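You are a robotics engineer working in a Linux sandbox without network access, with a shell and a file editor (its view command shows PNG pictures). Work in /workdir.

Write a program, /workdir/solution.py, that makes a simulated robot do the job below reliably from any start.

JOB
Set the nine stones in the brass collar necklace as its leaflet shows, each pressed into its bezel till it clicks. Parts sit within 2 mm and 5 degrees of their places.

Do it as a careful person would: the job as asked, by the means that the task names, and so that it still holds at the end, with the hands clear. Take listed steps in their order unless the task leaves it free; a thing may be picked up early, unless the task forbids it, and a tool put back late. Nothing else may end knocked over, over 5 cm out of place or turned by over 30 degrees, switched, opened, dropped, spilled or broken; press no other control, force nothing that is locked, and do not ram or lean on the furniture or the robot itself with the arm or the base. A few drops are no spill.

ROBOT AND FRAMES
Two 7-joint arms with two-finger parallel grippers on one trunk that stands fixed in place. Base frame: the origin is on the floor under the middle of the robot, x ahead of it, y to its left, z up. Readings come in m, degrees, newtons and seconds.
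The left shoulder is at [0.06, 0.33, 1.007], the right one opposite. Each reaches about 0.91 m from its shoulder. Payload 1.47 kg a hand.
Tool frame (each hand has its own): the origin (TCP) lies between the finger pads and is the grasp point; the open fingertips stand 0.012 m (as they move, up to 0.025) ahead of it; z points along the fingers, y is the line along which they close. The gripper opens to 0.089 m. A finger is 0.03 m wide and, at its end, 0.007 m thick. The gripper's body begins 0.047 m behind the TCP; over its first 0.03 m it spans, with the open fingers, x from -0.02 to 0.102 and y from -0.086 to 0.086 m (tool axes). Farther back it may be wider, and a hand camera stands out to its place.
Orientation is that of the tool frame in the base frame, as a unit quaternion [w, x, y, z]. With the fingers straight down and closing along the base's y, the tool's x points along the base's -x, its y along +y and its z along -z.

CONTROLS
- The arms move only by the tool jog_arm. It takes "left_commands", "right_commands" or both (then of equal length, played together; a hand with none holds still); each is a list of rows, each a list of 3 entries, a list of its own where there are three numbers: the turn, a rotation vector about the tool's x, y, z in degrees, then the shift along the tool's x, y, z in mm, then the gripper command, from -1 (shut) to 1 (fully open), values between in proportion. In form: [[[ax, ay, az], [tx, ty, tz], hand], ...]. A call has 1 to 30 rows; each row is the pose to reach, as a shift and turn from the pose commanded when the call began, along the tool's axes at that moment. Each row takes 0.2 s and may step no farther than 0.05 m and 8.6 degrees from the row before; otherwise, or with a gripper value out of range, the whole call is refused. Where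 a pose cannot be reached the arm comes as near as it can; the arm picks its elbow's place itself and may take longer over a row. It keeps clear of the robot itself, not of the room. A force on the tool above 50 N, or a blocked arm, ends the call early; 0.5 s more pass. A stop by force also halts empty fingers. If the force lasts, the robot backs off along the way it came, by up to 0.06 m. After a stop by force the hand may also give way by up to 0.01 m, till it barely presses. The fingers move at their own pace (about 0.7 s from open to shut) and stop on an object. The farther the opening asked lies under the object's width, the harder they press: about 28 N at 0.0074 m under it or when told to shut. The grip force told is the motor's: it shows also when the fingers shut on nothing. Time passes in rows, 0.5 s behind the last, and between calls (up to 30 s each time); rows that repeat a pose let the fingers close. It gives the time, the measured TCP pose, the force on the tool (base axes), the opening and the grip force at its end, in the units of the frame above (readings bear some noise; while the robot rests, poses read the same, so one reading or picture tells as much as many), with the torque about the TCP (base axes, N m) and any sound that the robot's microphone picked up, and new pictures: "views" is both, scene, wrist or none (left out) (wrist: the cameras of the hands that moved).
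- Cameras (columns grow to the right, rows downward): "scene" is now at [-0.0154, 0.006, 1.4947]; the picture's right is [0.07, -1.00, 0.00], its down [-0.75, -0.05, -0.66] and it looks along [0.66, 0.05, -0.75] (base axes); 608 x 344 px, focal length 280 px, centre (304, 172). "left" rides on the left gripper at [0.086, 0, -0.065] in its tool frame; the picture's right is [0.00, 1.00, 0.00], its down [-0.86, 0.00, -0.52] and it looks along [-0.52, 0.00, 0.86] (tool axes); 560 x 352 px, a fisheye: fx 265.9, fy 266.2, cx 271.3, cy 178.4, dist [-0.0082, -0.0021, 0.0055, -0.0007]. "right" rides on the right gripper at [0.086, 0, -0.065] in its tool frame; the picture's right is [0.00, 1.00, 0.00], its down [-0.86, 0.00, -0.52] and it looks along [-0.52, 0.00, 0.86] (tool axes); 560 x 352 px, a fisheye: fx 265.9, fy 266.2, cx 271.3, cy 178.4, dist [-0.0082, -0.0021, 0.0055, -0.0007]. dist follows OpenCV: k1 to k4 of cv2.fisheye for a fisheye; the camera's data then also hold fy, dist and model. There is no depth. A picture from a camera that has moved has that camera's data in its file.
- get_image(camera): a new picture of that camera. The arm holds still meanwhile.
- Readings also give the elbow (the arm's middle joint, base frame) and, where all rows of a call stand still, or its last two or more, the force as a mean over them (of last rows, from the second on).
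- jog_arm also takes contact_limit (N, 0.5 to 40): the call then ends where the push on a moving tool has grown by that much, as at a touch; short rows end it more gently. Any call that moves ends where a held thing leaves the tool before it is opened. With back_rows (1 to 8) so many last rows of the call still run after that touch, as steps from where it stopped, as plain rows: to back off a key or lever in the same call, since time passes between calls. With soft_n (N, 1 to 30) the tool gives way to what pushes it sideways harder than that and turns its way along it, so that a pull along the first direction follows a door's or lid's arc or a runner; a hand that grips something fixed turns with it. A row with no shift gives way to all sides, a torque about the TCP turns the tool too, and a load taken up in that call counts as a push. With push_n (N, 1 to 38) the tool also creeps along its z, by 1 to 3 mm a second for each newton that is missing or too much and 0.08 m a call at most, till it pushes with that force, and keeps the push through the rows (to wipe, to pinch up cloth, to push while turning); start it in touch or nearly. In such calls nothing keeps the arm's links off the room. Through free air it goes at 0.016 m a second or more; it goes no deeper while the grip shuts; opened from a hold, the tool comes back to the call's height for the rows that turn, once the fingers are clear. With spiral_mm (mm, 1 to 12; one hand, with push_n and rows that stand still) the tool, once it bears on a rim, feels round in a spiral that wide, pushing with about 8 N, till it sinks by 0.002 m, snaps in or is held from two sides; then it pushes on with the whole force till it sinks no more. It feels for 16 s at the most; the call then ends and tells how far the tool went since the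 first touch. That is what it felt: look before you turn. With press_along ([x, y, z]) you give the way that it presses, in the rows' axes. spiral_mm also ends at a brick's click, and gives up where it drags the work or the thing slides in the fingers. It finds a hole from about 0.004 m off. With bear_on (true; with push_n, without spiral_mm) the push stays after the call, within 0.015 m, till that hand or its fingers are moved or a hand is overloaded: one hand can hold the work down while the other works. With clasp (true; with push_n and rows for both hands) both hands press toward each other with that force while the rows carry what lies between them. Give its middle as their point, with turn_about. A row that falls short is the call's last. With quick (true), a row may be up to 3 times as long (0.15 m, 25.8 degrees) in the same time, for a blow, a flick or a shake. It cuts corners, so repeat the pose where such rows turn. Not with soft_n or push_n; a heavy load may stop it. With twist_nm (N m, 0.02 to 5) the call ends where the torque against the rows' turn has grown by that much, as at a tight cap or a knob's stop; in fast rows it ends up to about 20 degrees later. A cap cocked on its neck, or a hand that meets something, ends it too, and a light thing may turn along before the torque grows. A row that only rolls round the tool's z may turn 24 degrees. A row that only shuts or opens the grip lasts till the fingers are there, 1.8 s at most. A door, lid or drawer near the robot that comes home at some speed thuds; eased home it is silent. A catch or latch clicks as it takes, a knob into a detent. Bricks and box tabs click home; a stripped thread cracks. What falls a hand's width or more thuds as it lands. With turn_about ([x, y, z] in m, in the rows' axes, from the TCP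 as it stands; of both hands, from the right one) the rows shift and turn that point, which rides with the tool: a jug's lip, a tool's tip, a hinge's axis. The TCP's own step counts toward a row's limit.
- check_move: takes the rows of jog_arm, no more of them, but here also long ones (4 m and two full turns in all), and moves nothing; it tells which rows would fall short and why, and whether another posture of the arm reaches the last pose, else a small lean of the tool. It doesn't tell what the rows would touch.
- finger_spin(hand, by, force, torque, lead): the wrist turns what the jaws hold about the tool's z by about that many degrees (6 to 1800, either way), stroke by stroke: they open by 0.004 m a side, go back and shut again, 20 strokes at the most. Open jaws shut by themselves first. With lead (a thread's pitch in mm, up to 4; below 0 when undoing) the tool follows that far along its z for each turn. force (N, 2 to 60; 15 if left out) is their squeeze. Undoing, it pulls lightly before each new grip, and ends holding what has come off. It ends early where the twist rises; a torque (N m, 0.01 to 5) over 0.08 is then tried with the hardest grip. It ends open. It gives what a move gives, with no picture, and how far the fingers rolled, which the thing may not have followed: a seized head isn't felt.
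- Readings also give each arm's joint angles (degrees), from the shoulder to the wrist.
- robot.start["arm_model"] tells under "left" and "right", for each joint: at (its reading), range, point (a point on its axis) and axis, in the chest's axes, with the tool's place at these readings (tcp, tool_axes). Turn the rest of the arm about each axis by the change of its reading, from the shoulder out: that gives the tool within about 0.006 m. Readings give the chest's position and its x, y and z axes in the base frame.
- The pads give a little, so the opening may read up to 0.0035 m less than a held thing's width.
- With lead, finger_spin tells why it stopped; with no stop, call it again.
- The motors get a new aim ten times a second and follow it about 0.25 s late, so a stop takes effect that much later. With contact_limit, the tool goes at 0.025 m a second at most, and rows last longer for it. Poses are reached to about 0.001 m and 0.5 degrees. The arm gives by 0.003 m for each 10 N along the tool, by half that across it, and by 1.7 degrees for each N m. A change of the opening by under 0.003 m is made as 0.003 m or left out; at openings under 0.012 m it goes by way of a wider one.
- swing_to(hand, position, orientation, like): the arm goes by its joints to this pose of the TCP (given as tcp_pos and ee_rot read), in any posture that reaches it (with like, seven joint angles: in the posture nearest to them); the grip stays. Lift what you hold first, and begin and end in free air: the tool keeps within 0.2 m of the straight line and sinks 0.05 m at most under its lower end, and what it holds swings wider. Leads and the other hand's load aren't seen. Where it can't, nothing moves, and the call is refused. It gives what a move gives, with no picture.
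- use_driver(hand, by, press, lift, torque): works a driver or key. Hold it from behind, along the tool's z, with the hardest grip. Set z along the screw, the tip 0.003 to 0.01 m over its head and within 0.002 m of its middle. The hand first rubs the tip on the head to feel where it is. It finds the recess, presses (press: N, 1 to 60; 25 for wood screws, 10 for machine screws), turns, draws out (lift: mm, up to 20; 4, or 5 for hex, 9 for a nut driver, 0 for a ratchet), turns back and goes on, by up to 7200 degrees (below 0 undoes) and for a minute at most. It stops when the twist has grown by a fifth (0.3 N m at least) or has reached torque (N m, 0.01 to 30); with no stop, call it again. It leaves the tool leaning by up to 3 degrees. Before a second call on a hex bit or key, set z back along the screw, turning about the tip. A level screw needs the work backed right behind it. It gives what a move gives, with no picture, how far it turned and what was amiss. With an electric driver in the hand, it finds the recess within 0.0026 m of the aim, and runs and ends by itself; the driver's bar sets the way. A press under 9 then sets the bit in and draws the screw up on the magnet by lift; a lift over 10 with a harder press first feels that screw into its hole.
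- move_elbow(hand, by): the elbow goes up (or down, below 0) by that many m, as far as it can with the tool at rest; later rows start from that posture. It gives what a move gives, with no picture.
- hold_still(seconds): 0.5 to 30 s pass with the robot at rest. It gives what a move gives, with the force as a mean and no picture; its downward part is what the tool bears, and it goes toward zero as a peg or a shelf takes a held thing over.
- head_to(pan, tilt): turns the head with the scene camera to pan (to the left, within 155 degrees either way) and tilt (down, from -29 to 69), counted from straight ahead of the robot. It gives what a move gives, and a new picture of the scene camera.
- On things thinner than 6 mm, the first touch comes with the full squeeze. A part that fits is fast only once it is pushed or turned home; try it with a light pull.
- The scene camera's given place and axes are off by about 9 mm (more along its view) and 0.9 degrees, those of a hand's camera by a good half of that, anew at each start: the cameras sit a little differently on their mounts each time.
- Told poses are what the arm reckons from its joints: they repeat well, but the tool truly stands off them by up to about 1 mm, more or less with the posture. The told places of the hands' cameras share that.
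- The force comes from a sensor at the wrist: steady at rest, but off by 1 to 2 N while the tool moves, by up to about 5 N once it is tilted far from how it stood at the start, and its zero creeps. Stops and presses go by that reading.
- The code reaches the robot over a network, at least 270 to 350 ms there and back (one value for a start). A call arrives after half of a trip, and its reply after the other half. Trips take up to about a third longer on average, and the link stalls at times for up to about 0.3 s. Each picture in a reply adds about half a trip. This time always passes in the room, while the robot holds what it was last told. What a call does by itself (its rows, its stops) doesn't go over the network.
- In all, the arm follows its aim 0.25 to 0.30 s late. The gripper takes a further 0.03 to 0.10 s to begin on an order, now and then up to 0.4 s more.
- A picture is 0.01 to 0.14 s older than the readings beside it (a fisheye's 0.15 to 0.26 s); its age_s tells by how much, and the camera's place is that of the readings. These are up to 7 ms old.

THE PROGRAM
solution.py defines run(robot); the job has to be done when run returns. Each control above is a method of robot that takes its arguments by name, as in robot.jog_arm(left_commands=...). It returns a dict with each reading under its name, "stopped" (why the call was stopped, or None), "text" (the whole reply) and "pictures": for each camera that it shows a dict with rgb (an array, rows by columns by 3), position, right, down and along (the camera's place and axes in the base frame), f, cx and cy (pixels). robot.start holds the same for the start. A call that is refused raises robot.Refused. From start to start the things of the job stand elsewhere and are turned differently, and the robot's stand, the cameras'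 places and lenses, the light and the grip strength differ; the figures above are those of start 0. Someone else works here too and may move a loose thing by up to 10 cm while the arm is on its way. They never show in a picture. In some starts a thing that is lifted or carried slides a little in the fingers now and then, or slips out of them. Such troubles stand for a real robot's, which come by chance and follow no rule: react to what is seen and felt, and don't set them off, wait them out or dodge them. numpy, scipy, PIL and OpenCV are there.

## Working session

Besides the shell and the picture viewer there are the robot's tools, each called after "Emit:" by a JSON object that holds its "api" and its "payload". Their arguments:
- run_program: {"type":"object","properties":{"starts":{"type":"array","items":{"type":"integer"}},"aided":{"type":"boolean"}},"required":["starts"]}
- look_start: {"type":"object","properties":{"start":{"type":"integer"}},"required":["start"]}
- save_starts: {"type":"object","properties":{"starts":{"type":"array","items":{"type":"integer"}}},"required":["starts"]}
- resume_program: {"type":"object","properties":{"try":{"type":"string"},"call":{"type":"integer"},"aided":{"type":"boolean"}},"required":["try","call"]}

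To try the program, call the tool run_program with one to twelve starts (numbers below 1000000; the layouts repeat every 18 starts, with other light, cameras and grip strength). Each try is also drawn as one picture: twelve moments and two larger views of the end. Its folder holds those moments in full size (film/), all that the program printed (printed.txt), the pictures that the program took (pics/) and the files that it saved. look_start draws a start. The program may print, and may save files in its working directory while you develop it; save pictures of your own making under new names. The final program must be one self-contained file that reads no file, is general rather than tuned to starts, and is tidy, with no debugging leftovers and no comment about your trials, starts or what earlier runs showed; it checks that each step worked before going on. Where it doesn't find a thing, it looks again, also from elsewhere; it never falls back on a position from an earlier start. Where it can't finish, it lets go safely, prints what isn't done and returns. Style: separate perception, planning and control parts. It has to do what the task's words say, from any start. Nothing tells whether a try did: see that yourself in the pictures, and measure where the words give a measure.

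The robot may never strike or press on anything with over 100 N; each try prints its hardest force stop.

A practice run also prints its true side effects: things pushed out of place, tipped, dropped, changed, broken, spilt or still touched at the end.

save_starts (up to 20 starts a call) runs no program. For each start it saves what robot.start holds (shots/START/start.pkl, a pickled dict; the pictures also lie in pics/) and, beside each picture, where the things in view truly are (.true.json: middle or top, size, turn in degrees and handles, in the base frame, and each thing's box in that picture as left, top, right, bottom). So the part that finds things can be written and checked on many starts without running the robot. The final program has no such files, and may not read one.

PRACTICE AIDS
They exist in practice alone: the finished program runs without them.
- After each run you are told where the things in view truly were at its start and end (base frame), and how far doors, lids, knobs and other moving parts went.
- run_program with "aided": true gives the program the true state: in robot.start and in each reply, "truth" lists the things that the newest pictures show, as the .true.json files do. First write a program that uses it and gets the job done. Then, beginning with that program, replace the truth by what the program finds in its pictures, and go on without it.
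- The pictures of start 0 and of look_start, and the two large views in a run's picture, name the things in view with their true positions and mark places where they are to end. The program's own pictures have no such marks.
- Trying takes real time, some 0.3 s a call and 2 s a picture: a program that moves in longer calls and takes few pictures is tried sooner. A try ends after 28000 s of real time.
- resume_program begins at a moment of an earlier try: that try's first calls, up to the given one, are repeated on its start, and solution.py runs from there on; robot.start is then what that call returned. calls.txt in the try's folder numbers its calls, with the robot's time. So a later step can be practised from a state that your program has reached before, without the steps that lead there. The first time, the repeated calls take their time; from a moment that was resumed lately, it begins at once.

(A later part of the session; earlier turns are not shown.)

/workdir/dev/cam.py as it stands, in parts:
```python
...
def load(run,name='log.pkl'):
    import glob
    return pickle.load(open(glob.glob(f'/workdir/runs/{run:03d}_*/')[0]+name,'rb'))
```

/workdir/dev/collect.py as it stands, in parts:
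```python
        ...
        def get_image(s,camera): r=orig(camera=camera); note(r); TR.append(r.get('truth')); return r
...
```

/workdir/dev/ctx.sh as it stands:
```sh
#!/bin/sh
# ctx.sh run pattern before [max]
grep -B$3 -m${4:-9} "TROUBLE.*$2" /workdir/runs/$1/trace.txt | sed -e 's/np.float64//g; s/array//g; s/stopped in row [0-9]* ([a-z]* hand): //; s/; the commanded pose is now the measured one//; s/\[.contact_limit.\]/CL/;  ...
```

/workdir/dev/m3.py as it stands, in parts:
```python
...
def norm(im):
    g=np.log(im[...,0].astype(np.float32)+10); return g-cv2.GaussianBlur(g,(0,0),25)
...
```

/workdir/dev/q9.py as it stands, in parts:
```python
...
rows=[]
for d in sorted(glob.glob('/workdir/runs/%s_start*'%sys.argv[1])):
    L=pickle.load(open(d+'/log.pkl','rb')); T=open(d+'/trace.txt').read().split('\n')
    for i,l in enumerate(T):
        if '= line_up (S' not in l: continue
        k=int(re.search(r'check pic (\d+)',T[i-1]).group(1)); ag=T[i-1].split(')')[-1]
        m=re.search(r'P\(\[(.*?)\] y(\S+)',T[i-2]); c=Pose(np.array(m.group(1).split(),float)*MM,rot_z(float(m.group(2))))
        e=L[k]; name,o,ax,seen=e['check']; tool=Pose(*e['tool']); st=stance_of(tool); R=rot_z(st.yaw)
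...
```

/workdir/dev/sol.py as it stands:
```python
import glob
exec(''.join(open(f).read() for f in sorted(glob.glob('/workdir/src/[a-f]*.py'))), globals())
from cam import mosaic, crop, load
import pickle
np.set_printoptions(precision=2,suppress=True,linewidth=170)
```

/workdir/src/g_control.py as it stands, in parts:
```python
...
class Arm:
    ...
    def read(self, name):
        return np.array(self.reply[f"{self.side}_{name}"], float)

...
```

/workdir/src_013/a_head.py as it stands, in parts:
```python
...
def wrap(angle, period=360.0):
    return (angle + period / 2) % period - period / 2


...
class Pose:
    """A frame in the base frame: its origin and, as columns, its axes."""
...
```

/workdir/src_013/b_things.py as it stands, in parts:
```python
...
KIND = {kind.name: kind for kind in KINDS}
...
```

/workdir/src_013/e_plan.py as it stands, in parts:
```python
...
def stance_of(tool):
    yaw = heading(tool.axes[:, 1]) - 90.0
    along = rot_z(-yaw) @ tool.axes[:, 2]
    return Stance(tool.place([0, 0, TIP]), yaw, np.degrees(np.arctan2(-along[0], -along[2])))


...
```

```bash
cd /workdir; for s in 7 11; do echo == $s; grep "= plan\|= examine" runs/015_start$s/trace.txt | tail -n +7 | cut -c1-150 | awk 'NR<9 || NR%14==0'; done; echo == 14; grep "= examine\|  off" runs/015_start14/trace.txt | tail -19 | cut -c1-200 | head -9
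```

```text
== 7
[160 315]   = examine Stone(green P([ 515.3 -171.3  753.4] y69.1 t0.0) flat=True low 745.9)
[160 315]   = plan Carry(1.8 right S([ 506.  -167.7  752.3] y159.1 l-6.0) -> S([517.3  44.7 777.9] y-105.7 l-6.0) bezel)
[213 418]   = examine Stone(green P([666.4 414.8 747.1] y-200.7 t0.0) flat=True low 739.6)
[213 418]   = plan Carry(1.8 left S([662.9 405.7 747.6] y-110.7 l-12.0) -> S([652.8   6.3 779.6] y-105.7 l-12.0) bezel)
[249 489]   = examine Stone(white P([666.5 -18.9 775.1] y-2.4 t12.9) flat=False low 765.5)
[266 523]   = examine Stone(white P([ 626.7 -229.   753.4] y1.1 t0.0) flat=True low 745.9)
[266 523]   = plan Carry(0.0 right S([ 626.7 -229.   750.7] y76.1 l0.0) -> S([666.5 -18.5 776.1] y-75.8 l0.0) bezel)
[292 579]   = examine Stone(white P([ 632.7 -198.7  753.4] y5.6 t0.0) flat=True low 745.9)
[399 801]   = examine Stone(red P([627.8 228.4 753.1] y31.3 t0.0) flat=True low 745.6)
[572 1149]   = examine Stone(red P([576.7  -6.8 777.6] y75.3 t0.0) flat=True low 770.1)
[777 1544]   = examine Stone(red P([577.3  -6.3 777.3] y74.8 t0.0) flat=True low 769.8)
== 11
[148 300]   = examine Stone(pink P([346.5 291.5 750.7] y5.5 t22.1) flat=False low 739.9)
[148 300]   = plan Carry(2.2 left S([346.6 291.6 747.1] y85.5 l0.0) -> S([502.1 -30.4 775. ] y30.0 l-18.0) pad)
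[175 361]   = examine Stone(pink P([500.4 -31.9 777.5] y1.6 t0.0) flat=True low 770.0)
[175 361]   = plan Carry(0.0 left S([500.4 -31.9 774.8] y31.6 l0.0) -> S([441.5  13.7 776.2] y55.8 l0.0) bezel)
[213 433]   = examine Stone(green P([362.3 251.  753.5] y47.1 t0.0) flat=True low 746.0)
[213 433]   = plan Carry(1.9 left S([355.  257.8 752.3] y137.1 l-6.0) -> S([463.7 -97.7 777.9] y-4.3 l-6.0) bezel)
[254 516]   = examine Stone(green P([ 439.1 -304.9  753.7] y75.3 t0.0) flat=True low 746.2)
[254 516]   = plan Carry(0.1 right S([ 429.5 -302.3  752.5] y165.3 l-6.0) -> S([492.5 -30.4 777.2] y-180.0 l-6.0) pad)
[327 667]   = plan Carry(0.0 left S([506.7 -35.3 775.2] y178.5 l0.0) -> S([503.4 -30.2 776. ] y-180.0 l0.0) pad)
[541 1090]   = plan Carry(0.0 left S([504.5 -29.2 775. ] y-179.7 l0.0) -> S([503.6 -29.9 775.5] y-180.0 l0.0) pad)
[767 1535]   = plan Carry(0.1 left S([479.4 220.3 750.6] y77.2 l0.0) -> S([495.3  59.4 775.9] y40.8 l0.0) bezel)
[943 1886]   = plan Carry(0.0 right S([514.1 -67.1 774.5] y-90.4 l0.0) -> S([541.5 -34.1 774.5] y-180.0 l0.0) pad)
[1090 2182]   = plan Carry(0.0 right S([514.3 -66.3 774.5] y-90.6 l0.0) -> S([514.3 -68.2 774.3] y90.0 l0.0) pad)
== 14
[703 1436]   = examine Stone(red P([578.7 106.2 777.3] y75.6 t0.0) flat=True low 769.8)
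[751 1530]     off l S([736.6  16.5 797. ] y120.3 l12.0) want S([698.5 -73.5 796.8] y120.0 l12.0) [175.6, -86.0, -89.9, 48.5, -83.7, 81.1, -15.7]
[752 1533]     off l S([736.6  16.4 797.1] y120.3 l12.0) want S([698.5 -73.5 796.8] y120.0 l12.0) [175.6, -86.0, -89.9, 48.5, -83.7, 81.1, -15.7]
[756 1538]     off l S([734.8  17.6 825. ] y120.3 l12.2) want S([576.2 427.4 979.4] y70.0 l20.0) [175.3, -83.6, -89.1, 48.9, -82.6, 83.0, -15.4]
[757 1540]     off l S([734.9  17.6 825. ] y120.3 l12.3) want S([576.2 427.4 979.4] y70.0 l20.0) [175.2, -83.6, -89.1, 48.9, -82.6, 83.0, -15.4]
[786 1590]   = examine Stone(red P([691.3 -62.3 748.9] y16.8 t90.7) flat=False low 739.8)
[821 1656]   = examine Stone(red P([694.3 -61.5 748.8] y16.9 t90.3) flat=False low 739.7)
[863 1730]   = examine Stone(red P([691.  -62.3 749.2] y17.2 t90.5) flat=False low 740.0)
[914 1822]   = examine Stone(red P([690.9 -62.3 748.7] y17.6 t89.6) flat=False low 739.6)
```

```bash
cd /workdir/dev && cat > q10.py <<'EOF'
from sol import *
import re,sys
rows=[]
for d in sorted(glob.glob('/workdir/runs/%s_start*'%sys.argv[1])):
    L=pickle.load(open(d+'/log.pkl','rb')); T=open(d+'/trace.txt').read().split('\n')
    ex=None
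    for i,l in enumerate(T):
        m=re.search(r'locate pic.*TRUE \(\[.*\], (\S+), (\S+)\)',l)
        if m and 'flat=True' in T[i+1]: ex=float(re.search(r' y(\S+) t',T[i+1]).group(1))-float(m.group(1))
        if '= line_up (S' not in l: continue
        k=int(re.search(r'check pic (\d+)',T[i-1]).group(1))
        e=L[k]; name,o,ax,seen=e['check']
        if not KIND[name].symmetry: continue
        m=re.search(r'P\(\[(.*?)\] y(\S+)',T[i-2]); cy=float(m.group(2))
        tc=[t for t in e['truth'] if 'collar' in t['name']][0]
        def tr(e,o): return min([t for t in e['truth'] if t['name'].endswith('stone')],key=lambda t:np.linalg.norm(o-t['centre']))['yaw']
        p=[x for x in L[:k] if 'check' in x][-1]
        pk=wrap(Pose(*p['check'][3]).yaw-tr(p,p['check'][1]),90)
        rows.append([['purple','green','red'].index(name),wrap(ex,90),pk,wrap(Pose(o,ax).yaw-tr(e,o),90),wrap(Pose(*(seen or (o,ax))).yaw-tr(e,o),90),wrap(cy-tc['yaw'],90)])
rows=np.array(rows)
for i,n in enumerate(['purple','green','red']):
    r=rows[rows[:,0]==i][:,1:]; print(n,len(r),'locate, pickcheck, nominal, check, collar: rms',np.sqrt((r**2).mean(0)),'max',abs(r).max(0))
EOF
python3 q10.py 015; grep -h touch_down ../runs/015_start*/trace.txt | wc -l; python3 - <<'EOF'
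import glob,re
import numpy as np
for d in sorted(glob.glob('/workdir/runs/015_start*')):
    T=open(d+'/trace.txt').read().split('\n'); out=[];cur=None
    for l in T:
        if '= line_up' in l: cur=[]; out.append(cur)
        elif 'touch_down' in l and cur is not None: cur.append(l.split()[-1].strip(']') if 'None' in l else l.split('[')[-1].strip(']').split()[-1])
        elif '= insert' in l or 'TROUBLE' in l: cur=None
    print(d.split('start')[-1],' | '.join(','.join(c) for c in out))
EOF
```

```text
purple 12 locate, pickcheck, nominal, check, collar: rms [0.87 1.23 1.32 1.41 0.29] max [2.3  3.49 3.57 3.16 0.6 ]
green 23 locate, pickcheck, nominal, check, collar: rms [1.1  1.78 3.02 2.89 0.35] max [ 2.3   4.1  11.82  6.41  0.9 ]
red 21 locate, pickcheck, nominal, check, collar: rms [0.64 1.35 1.55 1.19 0.31] max [1.5  3.08 4.43 2.31 0.6 ]
305
0 1.8 | 0.9 | 1. | 1.3 | 0.5 | 0.8 | 1.9 | 1.6 | 1.
10 0.7 | 0.5 | 2.6,3.5,1. | 1. | 1.2 | 0.8 | 1.1 | 2.5,4.1,1. | 2.3
11 1.4 | 1.6 | 0.2 | 0.8 | 1.4 | 1.4 | 1.1
12 1.5 | 1.3 | 1.1 | 0.7 | 1.3 | 1. | 1.5 | 0.3 | 0.7
14 0.4 | 0.6 | 1.4 | 1.6 | 1.1 | 1.5 | 4.1,4.1,0.9 | 0.6
2 1.6 | 0.7 | 1.4 | 1.2 | 0.9 | 3.9,1.6 | 0.4 | 1.3 | 0.8
3 1. | 1.1 | 1.2 | 1.1 | 1.2 | 1. | 0. | 0.8 | 1.4
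5 2. | 1.2 | 1.7 | 0.8 | 2.1 | 1.8 | 2.3 | 0.5 | 1.6
6 1.1 | 1.6 | 0.2 | 0.8 | 2.5,2.6,3.7,2.2 | 3.4,4.3,1.7 | 1.2 | 0.4 | 2.
7 1.8 | 1.7 | 1.4 | 0.7 | 2.4 | 1.1 | 1.1 | 1.9
8 0.8 | 1.7 | 1.1 | 1.3 | 1.2 | 1.6 | 0.9 | 0.8 | 1.4
9 1.4 | 1. | 1.3 | 1.7 | 1.3 | 2.2 | 1.4 | 3.,2.8,1.5 | 0.9
```

```bash
cd /workdir/dev && cat > q11.py <<'EOF'
from sol import *
import re,sys
rows=[]
for d in sorted(sum([glob.glob('/workdir/runs/%s_start*'%a) for a in sys.argv[1:]],[])):
    L=pickle.load(open(d+'/log.pkl','rb')); T=open(d+'/trace.txt').read().split('\n')
    for i,l in enumerate(T):
        if '= line_up (S' not in l: continue
        k=int(re.search(r'check pic (\d+)',T[i-1]).group(1))
        e=L[k]; name,o,ax,seen=e['check']
        if not KIND[name].symmetry: continue
        def tr(e,o): return min([t for t in e['truth'] if t['name'].endswith('stone')],key=lambda t:np.linalg.norm(o-t['centre']))['yaw']
        p=[x for x in L[:k] if 'check' in x][-1]
        st=stance_of(Pose(*e['tool'])); sp=stance_of(Pose(*p['tool']))
        rows.append([['purple','green','red'].index(name),wrap(sp.yaw-tr(p,p['check'][1]),90),wrap(st.yaw-tr(e,o),90),wrap(Pose(*(seen or (o,ax))).yaw-tr(e,o),90),st.lean,abs(wrap(st.yaw-Pose(o,ax).yaw,180))>45])
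rows=np.array(rows)
for i,n in enumerate(['purple','green','red']):
    r=rows[rows[:,0]==i][:,1:]; print(n,len(r),'tool-truth before, after grip, check: rms',np.sqrt((r**2).mean(0))[:3],'max',abs(r).max(0)[:3])
    print('  ',' '.join('(%.1f %.1f %.1f l%.0f%s)'%(x[0],x[1],x[2],x[3],'L' if x[4] else '') for x in r if abs(x[1])>1.8))
EOF
python3 q11.py 013 015; cd ..; W=200 dev/ctx.sh 015_start5 "slid" 8 1;  grep -A12 "^\[254 " runs/015_start11/trace.txt | cut -c1-180 | tail -9; grep "^\[7[2-5][0-9] " runs/015_start14/trace.txt | cut -c1-190 | head -24
```

```text
purple 18 tool-truth before, after grip, check: rms [0.79 1.2  1.3 ] max [2.43 3.05 3.16]
   (-0.1 3.1 -0.9 l-0L) (-2.4 -2.7 0.2 l-0L) (1.8 2.5 0.8 l-0L)
green 36 tool-truth before, after grip, check: rms [1.19 2.26 2.56] max [ 2.53 11.54  6.41]
   (-2.5 -2.5 -1.2 l-6L) (-2.0 -2.5 -0.2 l-6L) (-0.2 11.5 3.6 l6L) (-2.0 -1.9 6.4 l-6L)
red 32 tool-truth before, after grip, check: rms [0.65 0.41 1.18] max [1.76 1.35 2.32]
   
[158 311] > pick (Stone(green P([ 650.1 -195.3 747.2] y-268.2 t0.0) flat=True low 739.7), Carry(0.2 right S([ 660. -194.9 746. ] y-178.2 l6.0) -> S([597. -35.6 777.4] y-102.7 l6.0) bezel))
[160 315] opening 28.0 -> 27.5 S([ 545.1 -237.4 807.1] y143.6 l0.0)
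[163 320] check pic 39 (([-0.4, -0.3, 0. ]), (1.4)) [0.6, 0.58]
[165 327] opening 0.0 -> 17.9 S([ 660.8 -194.7 746.2] y-178.5 l6.1)
[166 329] = pick True
[166 329] > insert ()
[168 332] collar P([542.8 36.7 771.7] y-12.7 t0.1) 150 moved [ 1.7 0.6 -0.3] -0.04
[168 332] check pic 40 (([-0.2, 0.4, -0. ]), (13.1)) [0.39, 0.5]
[168 332] !! TROUBLE the green stone has slid in the fingers
[262 533]   = pick True
[262 533] > lay_down ()
[263 534]      move_elbow r [-29.  -2.  33.] -> [-29.  -2.  33.] 
[264 536]      swing_to r [-29.  -2.  33.] -> [-7. -2. 10.] 
[266 539]     collar P([526.2 -32.7 771.5] y-94.2 t0.1) 138 moved [-1.2 -0.4 -0.5] 0.13
[268 545]     jog r ['contact_limit'] [496.3 -29.9 801.4] F [0.1, -0.1, 0.9] op 0.0179 ['stopped in row 11 (right hand): touch']
[269 547]     jog r ['contact_limit'] [496.4 -29.9 801.4] F [-0.2, -0.2, 0.8] op 0.0179 ['stopped in row 4 (right hand): touch']
[269 547]     touch_down [-1.2 -0.5 -0.9]
[270 548]     opening 27.9 -> 27.5 S([493.9 -29.9 776.5] y-180.0 l-5.7)
[720 1476]     opening 0.0 -> 0.0 S([480.7 121.3 808.2] y-110.5 l-0.1)
[721 1477]      move_elbow l [ 153.  -19. -125.] -> [ 164.  -15. -137.] 
[723 1479]     collar P([571.   85.4 771.8] y-199.9 t0.0) 171 moved [-0.   0.2 -0.2] 0.02
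[725 1484]     jog l ['contact_limit'] [480.6 121.9 811.5] F [0.2, 0.2, 0.5] op 0.0 ['stopped in row 7 (left hand): touch']
[726 1486]     jog l ['contact_limit'] [480.8 121.7 811.5] F [0.2, 0.3, 0.3] op 0.0 ['stopped in row 4 (left hand): touch']
[726 1486]     touch_down [-0.1  0.3 -0.6]
[727 1488]     jog l [] [480.7 121.6 811.2] F [-0.5, 1.6, 6.4] op 0.0 []
[728 1490]     jog l [] [480.9 121.7 811.1] F [-1.2, 1.1, 8.5] op 0.0 []
[729 1491]     jog l [] [481.  121.6 810.9] F [-2.9, 2.7, 17.2] op 0.0 []
[730 1493]     jog l [] [480.9 121.7 810.7] F [-2.3, 0.9, 20.4] op 0.0 []
[731 1495]     jog l [] [480.3 122.1 809.7] F [-1.3, 0.5, 24.4] op 0.0 ['heard: snap']
[733 1498] > overview (0)
[734 1499]      move_elbow l [ 151.  -20. -123.] -> [ 158.  -17. -131.] 
[738 1508]      move_elbow l [ 132.  -25. -142.] -> [ 147.  -22. -162.] 
[741 1512]      move_elbow l [ 145.  -26. -140.] -> [ 155.  -23. -154.] 
[744 1517]      move_elbow l [ 152.  -16. -126.] -> [ 152.  -16. -126.] 
[746 1518]   = overview ()
[746 1518]     collar P([571.   85.2 771.4] y-199.9 t0.0) 185 moved [ 0.1 -0.2 -0.6] -0.01
[746 1518]     seen (white[407. 510. 752.]0.18)
[746 1518] > examine (red[691. -60. 752.]0.44)
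[747 1523]     opening 88.8 -> 88.7 S([470.3 164.6 971.4] y29.9 l10.1)
[748 1524]      move_elbow l [ 137.    1. -120.] -> [ 137.    1. -120.] 
[751 1530]     off l S([736.6  16.5 797. ] y120.3 l12.0) want S([698.5 -73.5 796.8] y120.0 l12.0) [175.6, -86.0, -89.9, 48.5, -83.7, 81.1, -15.7]
[752 1533]     off l S([736.6  16.4 797.1] y120.3 l12.0) want S([698.5 -73.5 796.8] y120.0 l12.0) [175.6, -86.0, -89.9, 48.5, -83.7, 81.1, -15.7]
```

```bash
cd /workdir && grep "seen" runs/015_start11/trace.txt | sed -n '10,12p;30,31p' | cut -c1-200; echo; grep "> examine\|seen" runs/015_start2/trace.txt | grep -A1 "examine (white" | cut -c1-170 | head -24; echo; grep "move_elbow l\|swing_to l\|TROUBLE" runs/015_start14/trace.txt | sed -n '1,200p' | awk -F'[][]' '$2+0>440 && $2+0<725' | cut -c1-100 | head -24; for s in 0 11; do W=150 dev/ctx.sh 015_start$s "missed" 8 1 | grep -v "> pick"; done;  W=190 dev/ctx.sh 015_start9 "no way" 7 1
```

```text
[279 566]     seen (green[503. -30. 780.]0.43)
[301 611]     seen (green[502. -30. 779.]0.43)
[320 653]     seen (green[634. 504. 752.]0.40, red[525. 176. 752.]0.34, green[632. 447. 752.]0.31, green[505. -36. 780.]0.29, white[481. 223. 752.]0.28, white[451.  36. 780.]0.19)
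[594 1195]     seen (green[634. 505. 752.]0.39, red[525. 176. 752.]0.35, green[503. -31. 780.]0.30, white[481. 223. 752.]0.28, white[451.  37. 780.]0.19)
[602 1214]     seen (green[503. -31. 779.]0.43)

[250 488] > examine (white[412. 406. 752.]0.22)
[257 501]     seen ()
--
[268 518] > examine (white[489. 249. 752.]0.34)
[274 531]     seen (red[515. 203. 752.]0.41, white[488. 249. 752.]0.33)
[306 590] > examine (white[412. 383. 752.]0.21)
[313 604]     seen ()
--
[322 618] > examine (white[410. 295. 752.]0.20)
[328 633]     seen ()
--
[337 648] > examine (white[412. 382. 752.]0.23)
[343 662]     seen ()
--
[354 678] > examine (white[412. 407. 752.]0.23)
[360 693]     seen ()
--
[369 707] > examine (white[411. 297. 752.]0.19)
[375 722]     seen ()
--
[393 753] > examine (white[ 707. -294.  752.]0.61)
[401 771]     seen (white[ 708. -294.  752.]0.46)

[507 1038]      move_elbow l [-7. 25. 35.] -> [ 5. 23. 22.] 
[523 1075]      move_elbow l [-5. 25. 33.] -> [ 9. 22. 17.] 
[588 1208] !! TROUBLE stopped in row 3 (left hand): the held thing left the tool; the commanded pose
[589 1210]      swing_to l [16. 27.  8.] -> [16. 27.  8.] 
[614 1259] !! TROUBLE stopped in row 7 (right hand): the held thing left the tool; the commanded pos
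[630 1287] !! TROUBLE neither hand can take the red stone where it lies
[649 1326]      move_elbow l [ 6. 44. 36.] -> [21. 39. 14.] 
[687 1408]      move_elbow l [109. -52. -95.] -> [ 139.  -23. -151.] 
[690 1412]      move_elbow l [ 146.  -26. -142.] -> [ 160.  -23. -160.] 
[693 1416]      move_elbow l [ 154.  -15. -129.] -> [ 154.  -15. -129.] 
[697 1424]      move_elbow l [ 140.    1. -123.] -> [ 140.    1. -123.] 
[705 1441]      move_elbow l [ 174.  -52. -124.] -> [ 175.  -51. -126.] 
[712 1458]      move_elbow l [ 147.  -62. -102.] -> [ 172.  -32. -144.] 
[721 1477]      move_elbow l [ 153.  -19. -125.] -> [ 164.  -15. -137.] 
[241 462] = examine Stone(green P([ 621.1 -245.4 753.5] y3.8 t0.0) flat=True low 746.0)
[241 462] = plan Carry(3.0 right S([ 621.8 -254.9 755.5] y93.8 l18.0) -> S([716.4 -3.9 781.5] y-87.7 l18.0) bezel)
[243 467] opening 28.0 -> 27.7 S([ 674.7 -340.4 807.7] y-120.4 l0.3)
[246 474] check pic 55 (([ 1.3, 0.9, -0. ]), (1.7)) [0.73, 0.74]
[248 481] jog r [] [ 621.6 -244.5 786.1] F [-0.8, 0.6, 2.9] op 0.0 ['the held thing left the tool']
[248 481] opening 0.0 -> 0.0 S([ 622.4 -251.9 762.2] y93.3 l17.3)
[249 483] opening 28.0 -> 28.1 S([ 622.4 -251.9 762.2] y93.3 l17.3)
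[249 483] !! TROUBLE the fingers missed the green stone
[303 619] opening 37.0 -> 36.8 S([360.2 469.7 972.2] y74.9 l-0.0)
[304 620] move_elbow l [-144. 46. 133.] -> [-166. 34. 148.] 
[305 625] swing_to l [-166. 34. 148.] -> [-10. -29. -12.] 
[308 632] check pic 65 (([ 1.3, -0.3, 0. ]), (-0.9)) [0.72, 0.73]
[310 638] jog l [] [504.3 -25. 808.2] F [-1.2, 0.1, 6.7] op 0.0 []
[310 638] opening 0.0 -> 0.0 S([504.3 -37.5 786.6] y89.8 l30.1)
[311 640] opening 37.0 -> 36.8 S([504.2 -37.4 786.8] y89.8 l30.1)
[311 640] !! TROUBLE the fingers missed the green stone
[234 464] = plan Carry(7.0 left S([635.9 300. 752. ] y-144.3 l-6.0) -> S([546.2 205.2 778. ] y92.2 l-6.0) bezel)
[234 464] > pick (Stone(green P([643.9 305.8 753.3] y35.7 t0.0) flat=True low 745.8), Carry(7.0 left S([635.9 300. 752. ] y-144.3 l-6.0) -> S([546.2 205.2 778. ] y92.2 l-6.0) bezel))
[236 469] opening 37.0 -> 36.5 S([537.1 304.6 808.1] y119.7 l-0.3)
[239 475] check pic 55 (([-0.1, 0.6, 0. ]), (1.3)) [0.83, 0.81]
[241 482] opening 0.0 -> 26.7 S([636.2 300.2 752.3] y-144.5 l-6.2)
[242 484] = pick True
[242 484] > insert ()
[242 484] !! TROUBLE the left hand has no way there
```

```bash
cd /workdir && awk -F'[][]' '$2+0>=645 && $2+0<=690' runs/015_start14/trace.txt | grep -v "jog\|seen\|collar" | cut -c1-190; grep -h "move_elbow" runs/015_start*/trace.txt | awk -F'[][]' '{split($4,a," "); v=a[3]+0; if (v<0) v=-v; b=int(v/15)*15; h[b]++} END{for(k in h) print k,h[k]}' | sort -n | tr '\n' ';'
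cat > solution.py <<'EOF'
import numpy as np
def run(robot):
    r=robot.start
    def show(r): print(r['right_tcp_pos'],r['right_ft_force'],r['right_opening'],r['right_joint angles'],[l for l in r['text'].split('\n') if l and not l.startswith(('left','right','chest','head','time','stops so far','truth'))])
    show(r)
    robot.get_image(camera='right')
    for o in (22,18.5,15.4,0):
        g=2*o/88.8-1
        r=robot.jog_arm(right_commands=[[[0,0,0],[0,0,0],g]]*3,views='wrist'); show(r)
EOF
sed -n 244,250p runs/015_start0/calls.txt
```

```text
[647 1322]     locate pic 148 [(20, 0.71), (20, 0.72), (20, 0.72), (20, 0.72), (68, 0.52), (160, 0.79), (160, 0.79)] TRUE ([0.581, 0.106, 0.777], 136.0, 160)
[647 1322]   = examine Stone(red P([579.7 105.7 777.1] y-133.6 t160.5) flat=False low 769.3)
[647 1322]   = plan Carry(7.3 left S([576.  109.3 774.4] y-43.6 l-12.0) -> S([543.6 111.2 783. ] y-120.0 l54.0) pad)
[647 1322] > pick (Stone(red P([579.7 105.7 777.1] y-133.6 t160.5) flat=False low 769.3), Carry(7.3 left S([576.  109.3 774.4] y-43.6 l-12.0) -> S([543.6 111.2 783. ] y-120.0 l54.0) pad))
[648 1325]     opening 28.1 -> 28.9 S([592.7  -2.4 814.4] y-144.3 l-0.3)
[649 1326]      move_elbow l [ 6. 44. 36.] -> [21. 39. 14.] 
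[652 1332]     check pic 149 (array([1.7, 0.5, 0. ]), np.float64(-1.4)) [0.86, 0.86]
[654 1339]     opening 0.0 -> 18.1 S([577.4 108.4 774.9] y-43.6 l-11.9)
[655 1340]   = pick True
[655 1340] > lay_down ()
[660 1352]     touch_down [ 0.9  0.3 -1.1]
[661 1354]     opening 28.1 -> 27.9 S([543.1 109.9 782.2] y-120.1 l53.9)
[662 1356] > examine (red[541. 106. 778.]1.00)
[663 1359]     opening 88.8 -> 88.7 S([543.1 110.4 807.5] y-120.1 l53.9)
[669 1368]     locate pic 153 [(16, 0.36), (28, 0.42), (20, 0.44), (34, 0.41), (91, 0.88), (152, 0.42), (160, 0.43)] TRUE ([0.541, 0.106, 0.779], 63.0, 90)
[669 1368]   = examine Stone(red P([540.4 105.7 778.6] y60.8 t91.4) flat=False low 769.4)
[669 1368]   = plan Carry(4.1 left S([543.3 111.  773.3] y-119.2 l-6.0) -> S([581.3 116.6 783.2] y-105.0 l54.0) pad)
[669 1368] > pick (Stone(red P([540.4 105.7 778.6] y60.8 t91.4) flat=False low 769.4), Carry(4.1 left S([543.3 111.  773.3] y-119.2 l-6.0) -> S([581.3 116.6 783.2] y-105.0 l54.0) pad))
[670 1371]     opening 28.3 -> 28.3 S([551.9  -3.4 813.2] y-144.0 l-0.0)
[673 1375]     check pic 154 (array([0.7, 0.3, 0. ]), np.float64(0.7)) [0.66, 0.64]
[675 1382]     opening 0.0 -> 18.1 S([543.4 109.9 773.7] y-119.3 l-6.1)
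[676 1383]   = pick True
[676 1383] > lay_down ()
[681 1394]     touch_down [ 0.2  0.2 -1. ]
[682 1396]     opening 28.1 -> 27.9 S([581.5 116.1 782.2] y-105.1 l54.0)
[683 1398] > overview (0)
[687 1408]      move_elbow l [109. -52. -95.] -> [ 139.  -23. -151.] 
[690 1412]      move_elbow l [ 146.  -26. -142.] -> [ 160.  -23. -160.] 
30 107;45 35;60 1;75 1;90 4;105 1;120 11;135 10;150 3;244 471.6 s jog_arm
245 474.4 s jog_arm
246 474.7 s get_image
247 478.9 s jog_arm
248 480.8 s jog_arm
249 482.7 s jog_arm
250 484.3 s jog_arm
```

Emit:
{"api": "resume_program", "payload": {"try": "015_start0", "call": 247, "aided": true}}

```text
start 0: the program ran to its end; ended at 486 s after 5 calls; force stops 0; side effects: stone is still touched; picture: runs/016_start0/film.png
truly, at the start (base frame, m): brass collar on its setting block middle [0.645, 0.011, 0.758], turned 2.0 degrees; square red stone middle [0.599, 0.209, 0.752], turned -17.0 degrees; round white stone middle [0.605, -0.291, 0.753], turned 168.0 degrees; oval green stone middle [0.621, -0.245, 0.753], turned 3.0 degrees; round pink stone middle [0.684, 0.338, 0.753], turned 43.0 degrees; large purple stone middle [0.537, 0.346, 0.751], turned -102.0 degrees; round pink stone middle [0.617, -0.174, 0.752], turned -165.0 degrees; oval green stone middle [0.751, 0.26, 0.753], turned 51.0 degrees; round white stone middle [0.7, 0.296, 0.753], turned -67.0 degrees; square red stone middle [0.758, -0.195, 0.751], turned 117.0 degrees
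truly, at the end (base frame, m): brass collar on its setting block middle [0.646, 0.011, 0.758], turned 2.0 degrees; square red stone middle [0.599, 0.209, 0.752], turned -17.0 degrees; round white stone middle [0.605, -0.291, 0.753], turned 168.0 degrees; oval green stone middle [0.623, -0.247, 0.753], turned 4.0 degrees; large purple stone middle [0.648, -0.047, 0.779], turned 179.0 degrees; round pink stone middle [0.607, -0.04, 0.779], turned -113.0 degrees; oval green stone middle [0.576, -0.02, 0.779], turned -180.0 degrees; round white stone middle [0.7, 0.296, 0.753], turned -67.0 degrees; square red stone middle [0.758, -0.195, 0.751], turned 117.0 degrees; blue stone board middle [0.655, -0.251, 0.743], turned -100.0 degrees; grey stone board middle [0.649, 0.283, 0.743], turned -85.0 degrees; necklace leaflet middle [0.905, 0.082, 0.873], turned -93.0 degrees
[0.6201, -0.2454, 0.7795] [-0.2, 0.0, 0.1] 0.0277 [48.3, 42.6, -39.9, 102.0, 11.7, 47.1, 94.4] []
[0.6201, -0.2454, 0.7797] [-0.1, 0.0, 0.1] 0.0215 [48.3, 42.6, -39.9, 102.0, 11.7, 47.1, 94.4] []
[0.6201, -0.2454, 0.7797] [0.0, 0.1, 0.0] 0.0185 [48.3, 42.6, -39.9, 102.0, 11.7, 47.1, 94.4] []
[0.6201, -0.2454, 0.7796] [-0.1, 0.1, 0.1] 0.0182 [48.3, 42.6, -39.9, 102.0, 11.7, 47.1, 94.4] []
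[0.6225, -0.244, 0.784] [-0.2, 0.8, 7.2] 0.0125 [48.4, 42.6, -40.1, 101.3, 11.4, 47.8, 94.5] []
```

```bash
cd /workdir/dev && ls ../runs/016_start0/pics | grep png | tail -8; python3 - <<'EOF'
import glob,cv2,numpy as np
fs=sorted(glob.glob('/workdir/runs/016_start0/pics/*right.png'))[-4:]
ims=[cv2.resize(cv2.imread(f)[150:290,210:340],None,fx=3,fy=3,interpolation=cv2.INTER_CUBIC) for f in fs]
cv2.imwrite('v/q1.png',np.hstack([(255*(i/255.)**0.7).astype(np.uint8) for i in ims]))
EOF
```

```text
292_right.png
293_right.png
294_right.png
295_right.png
296_right.png
```

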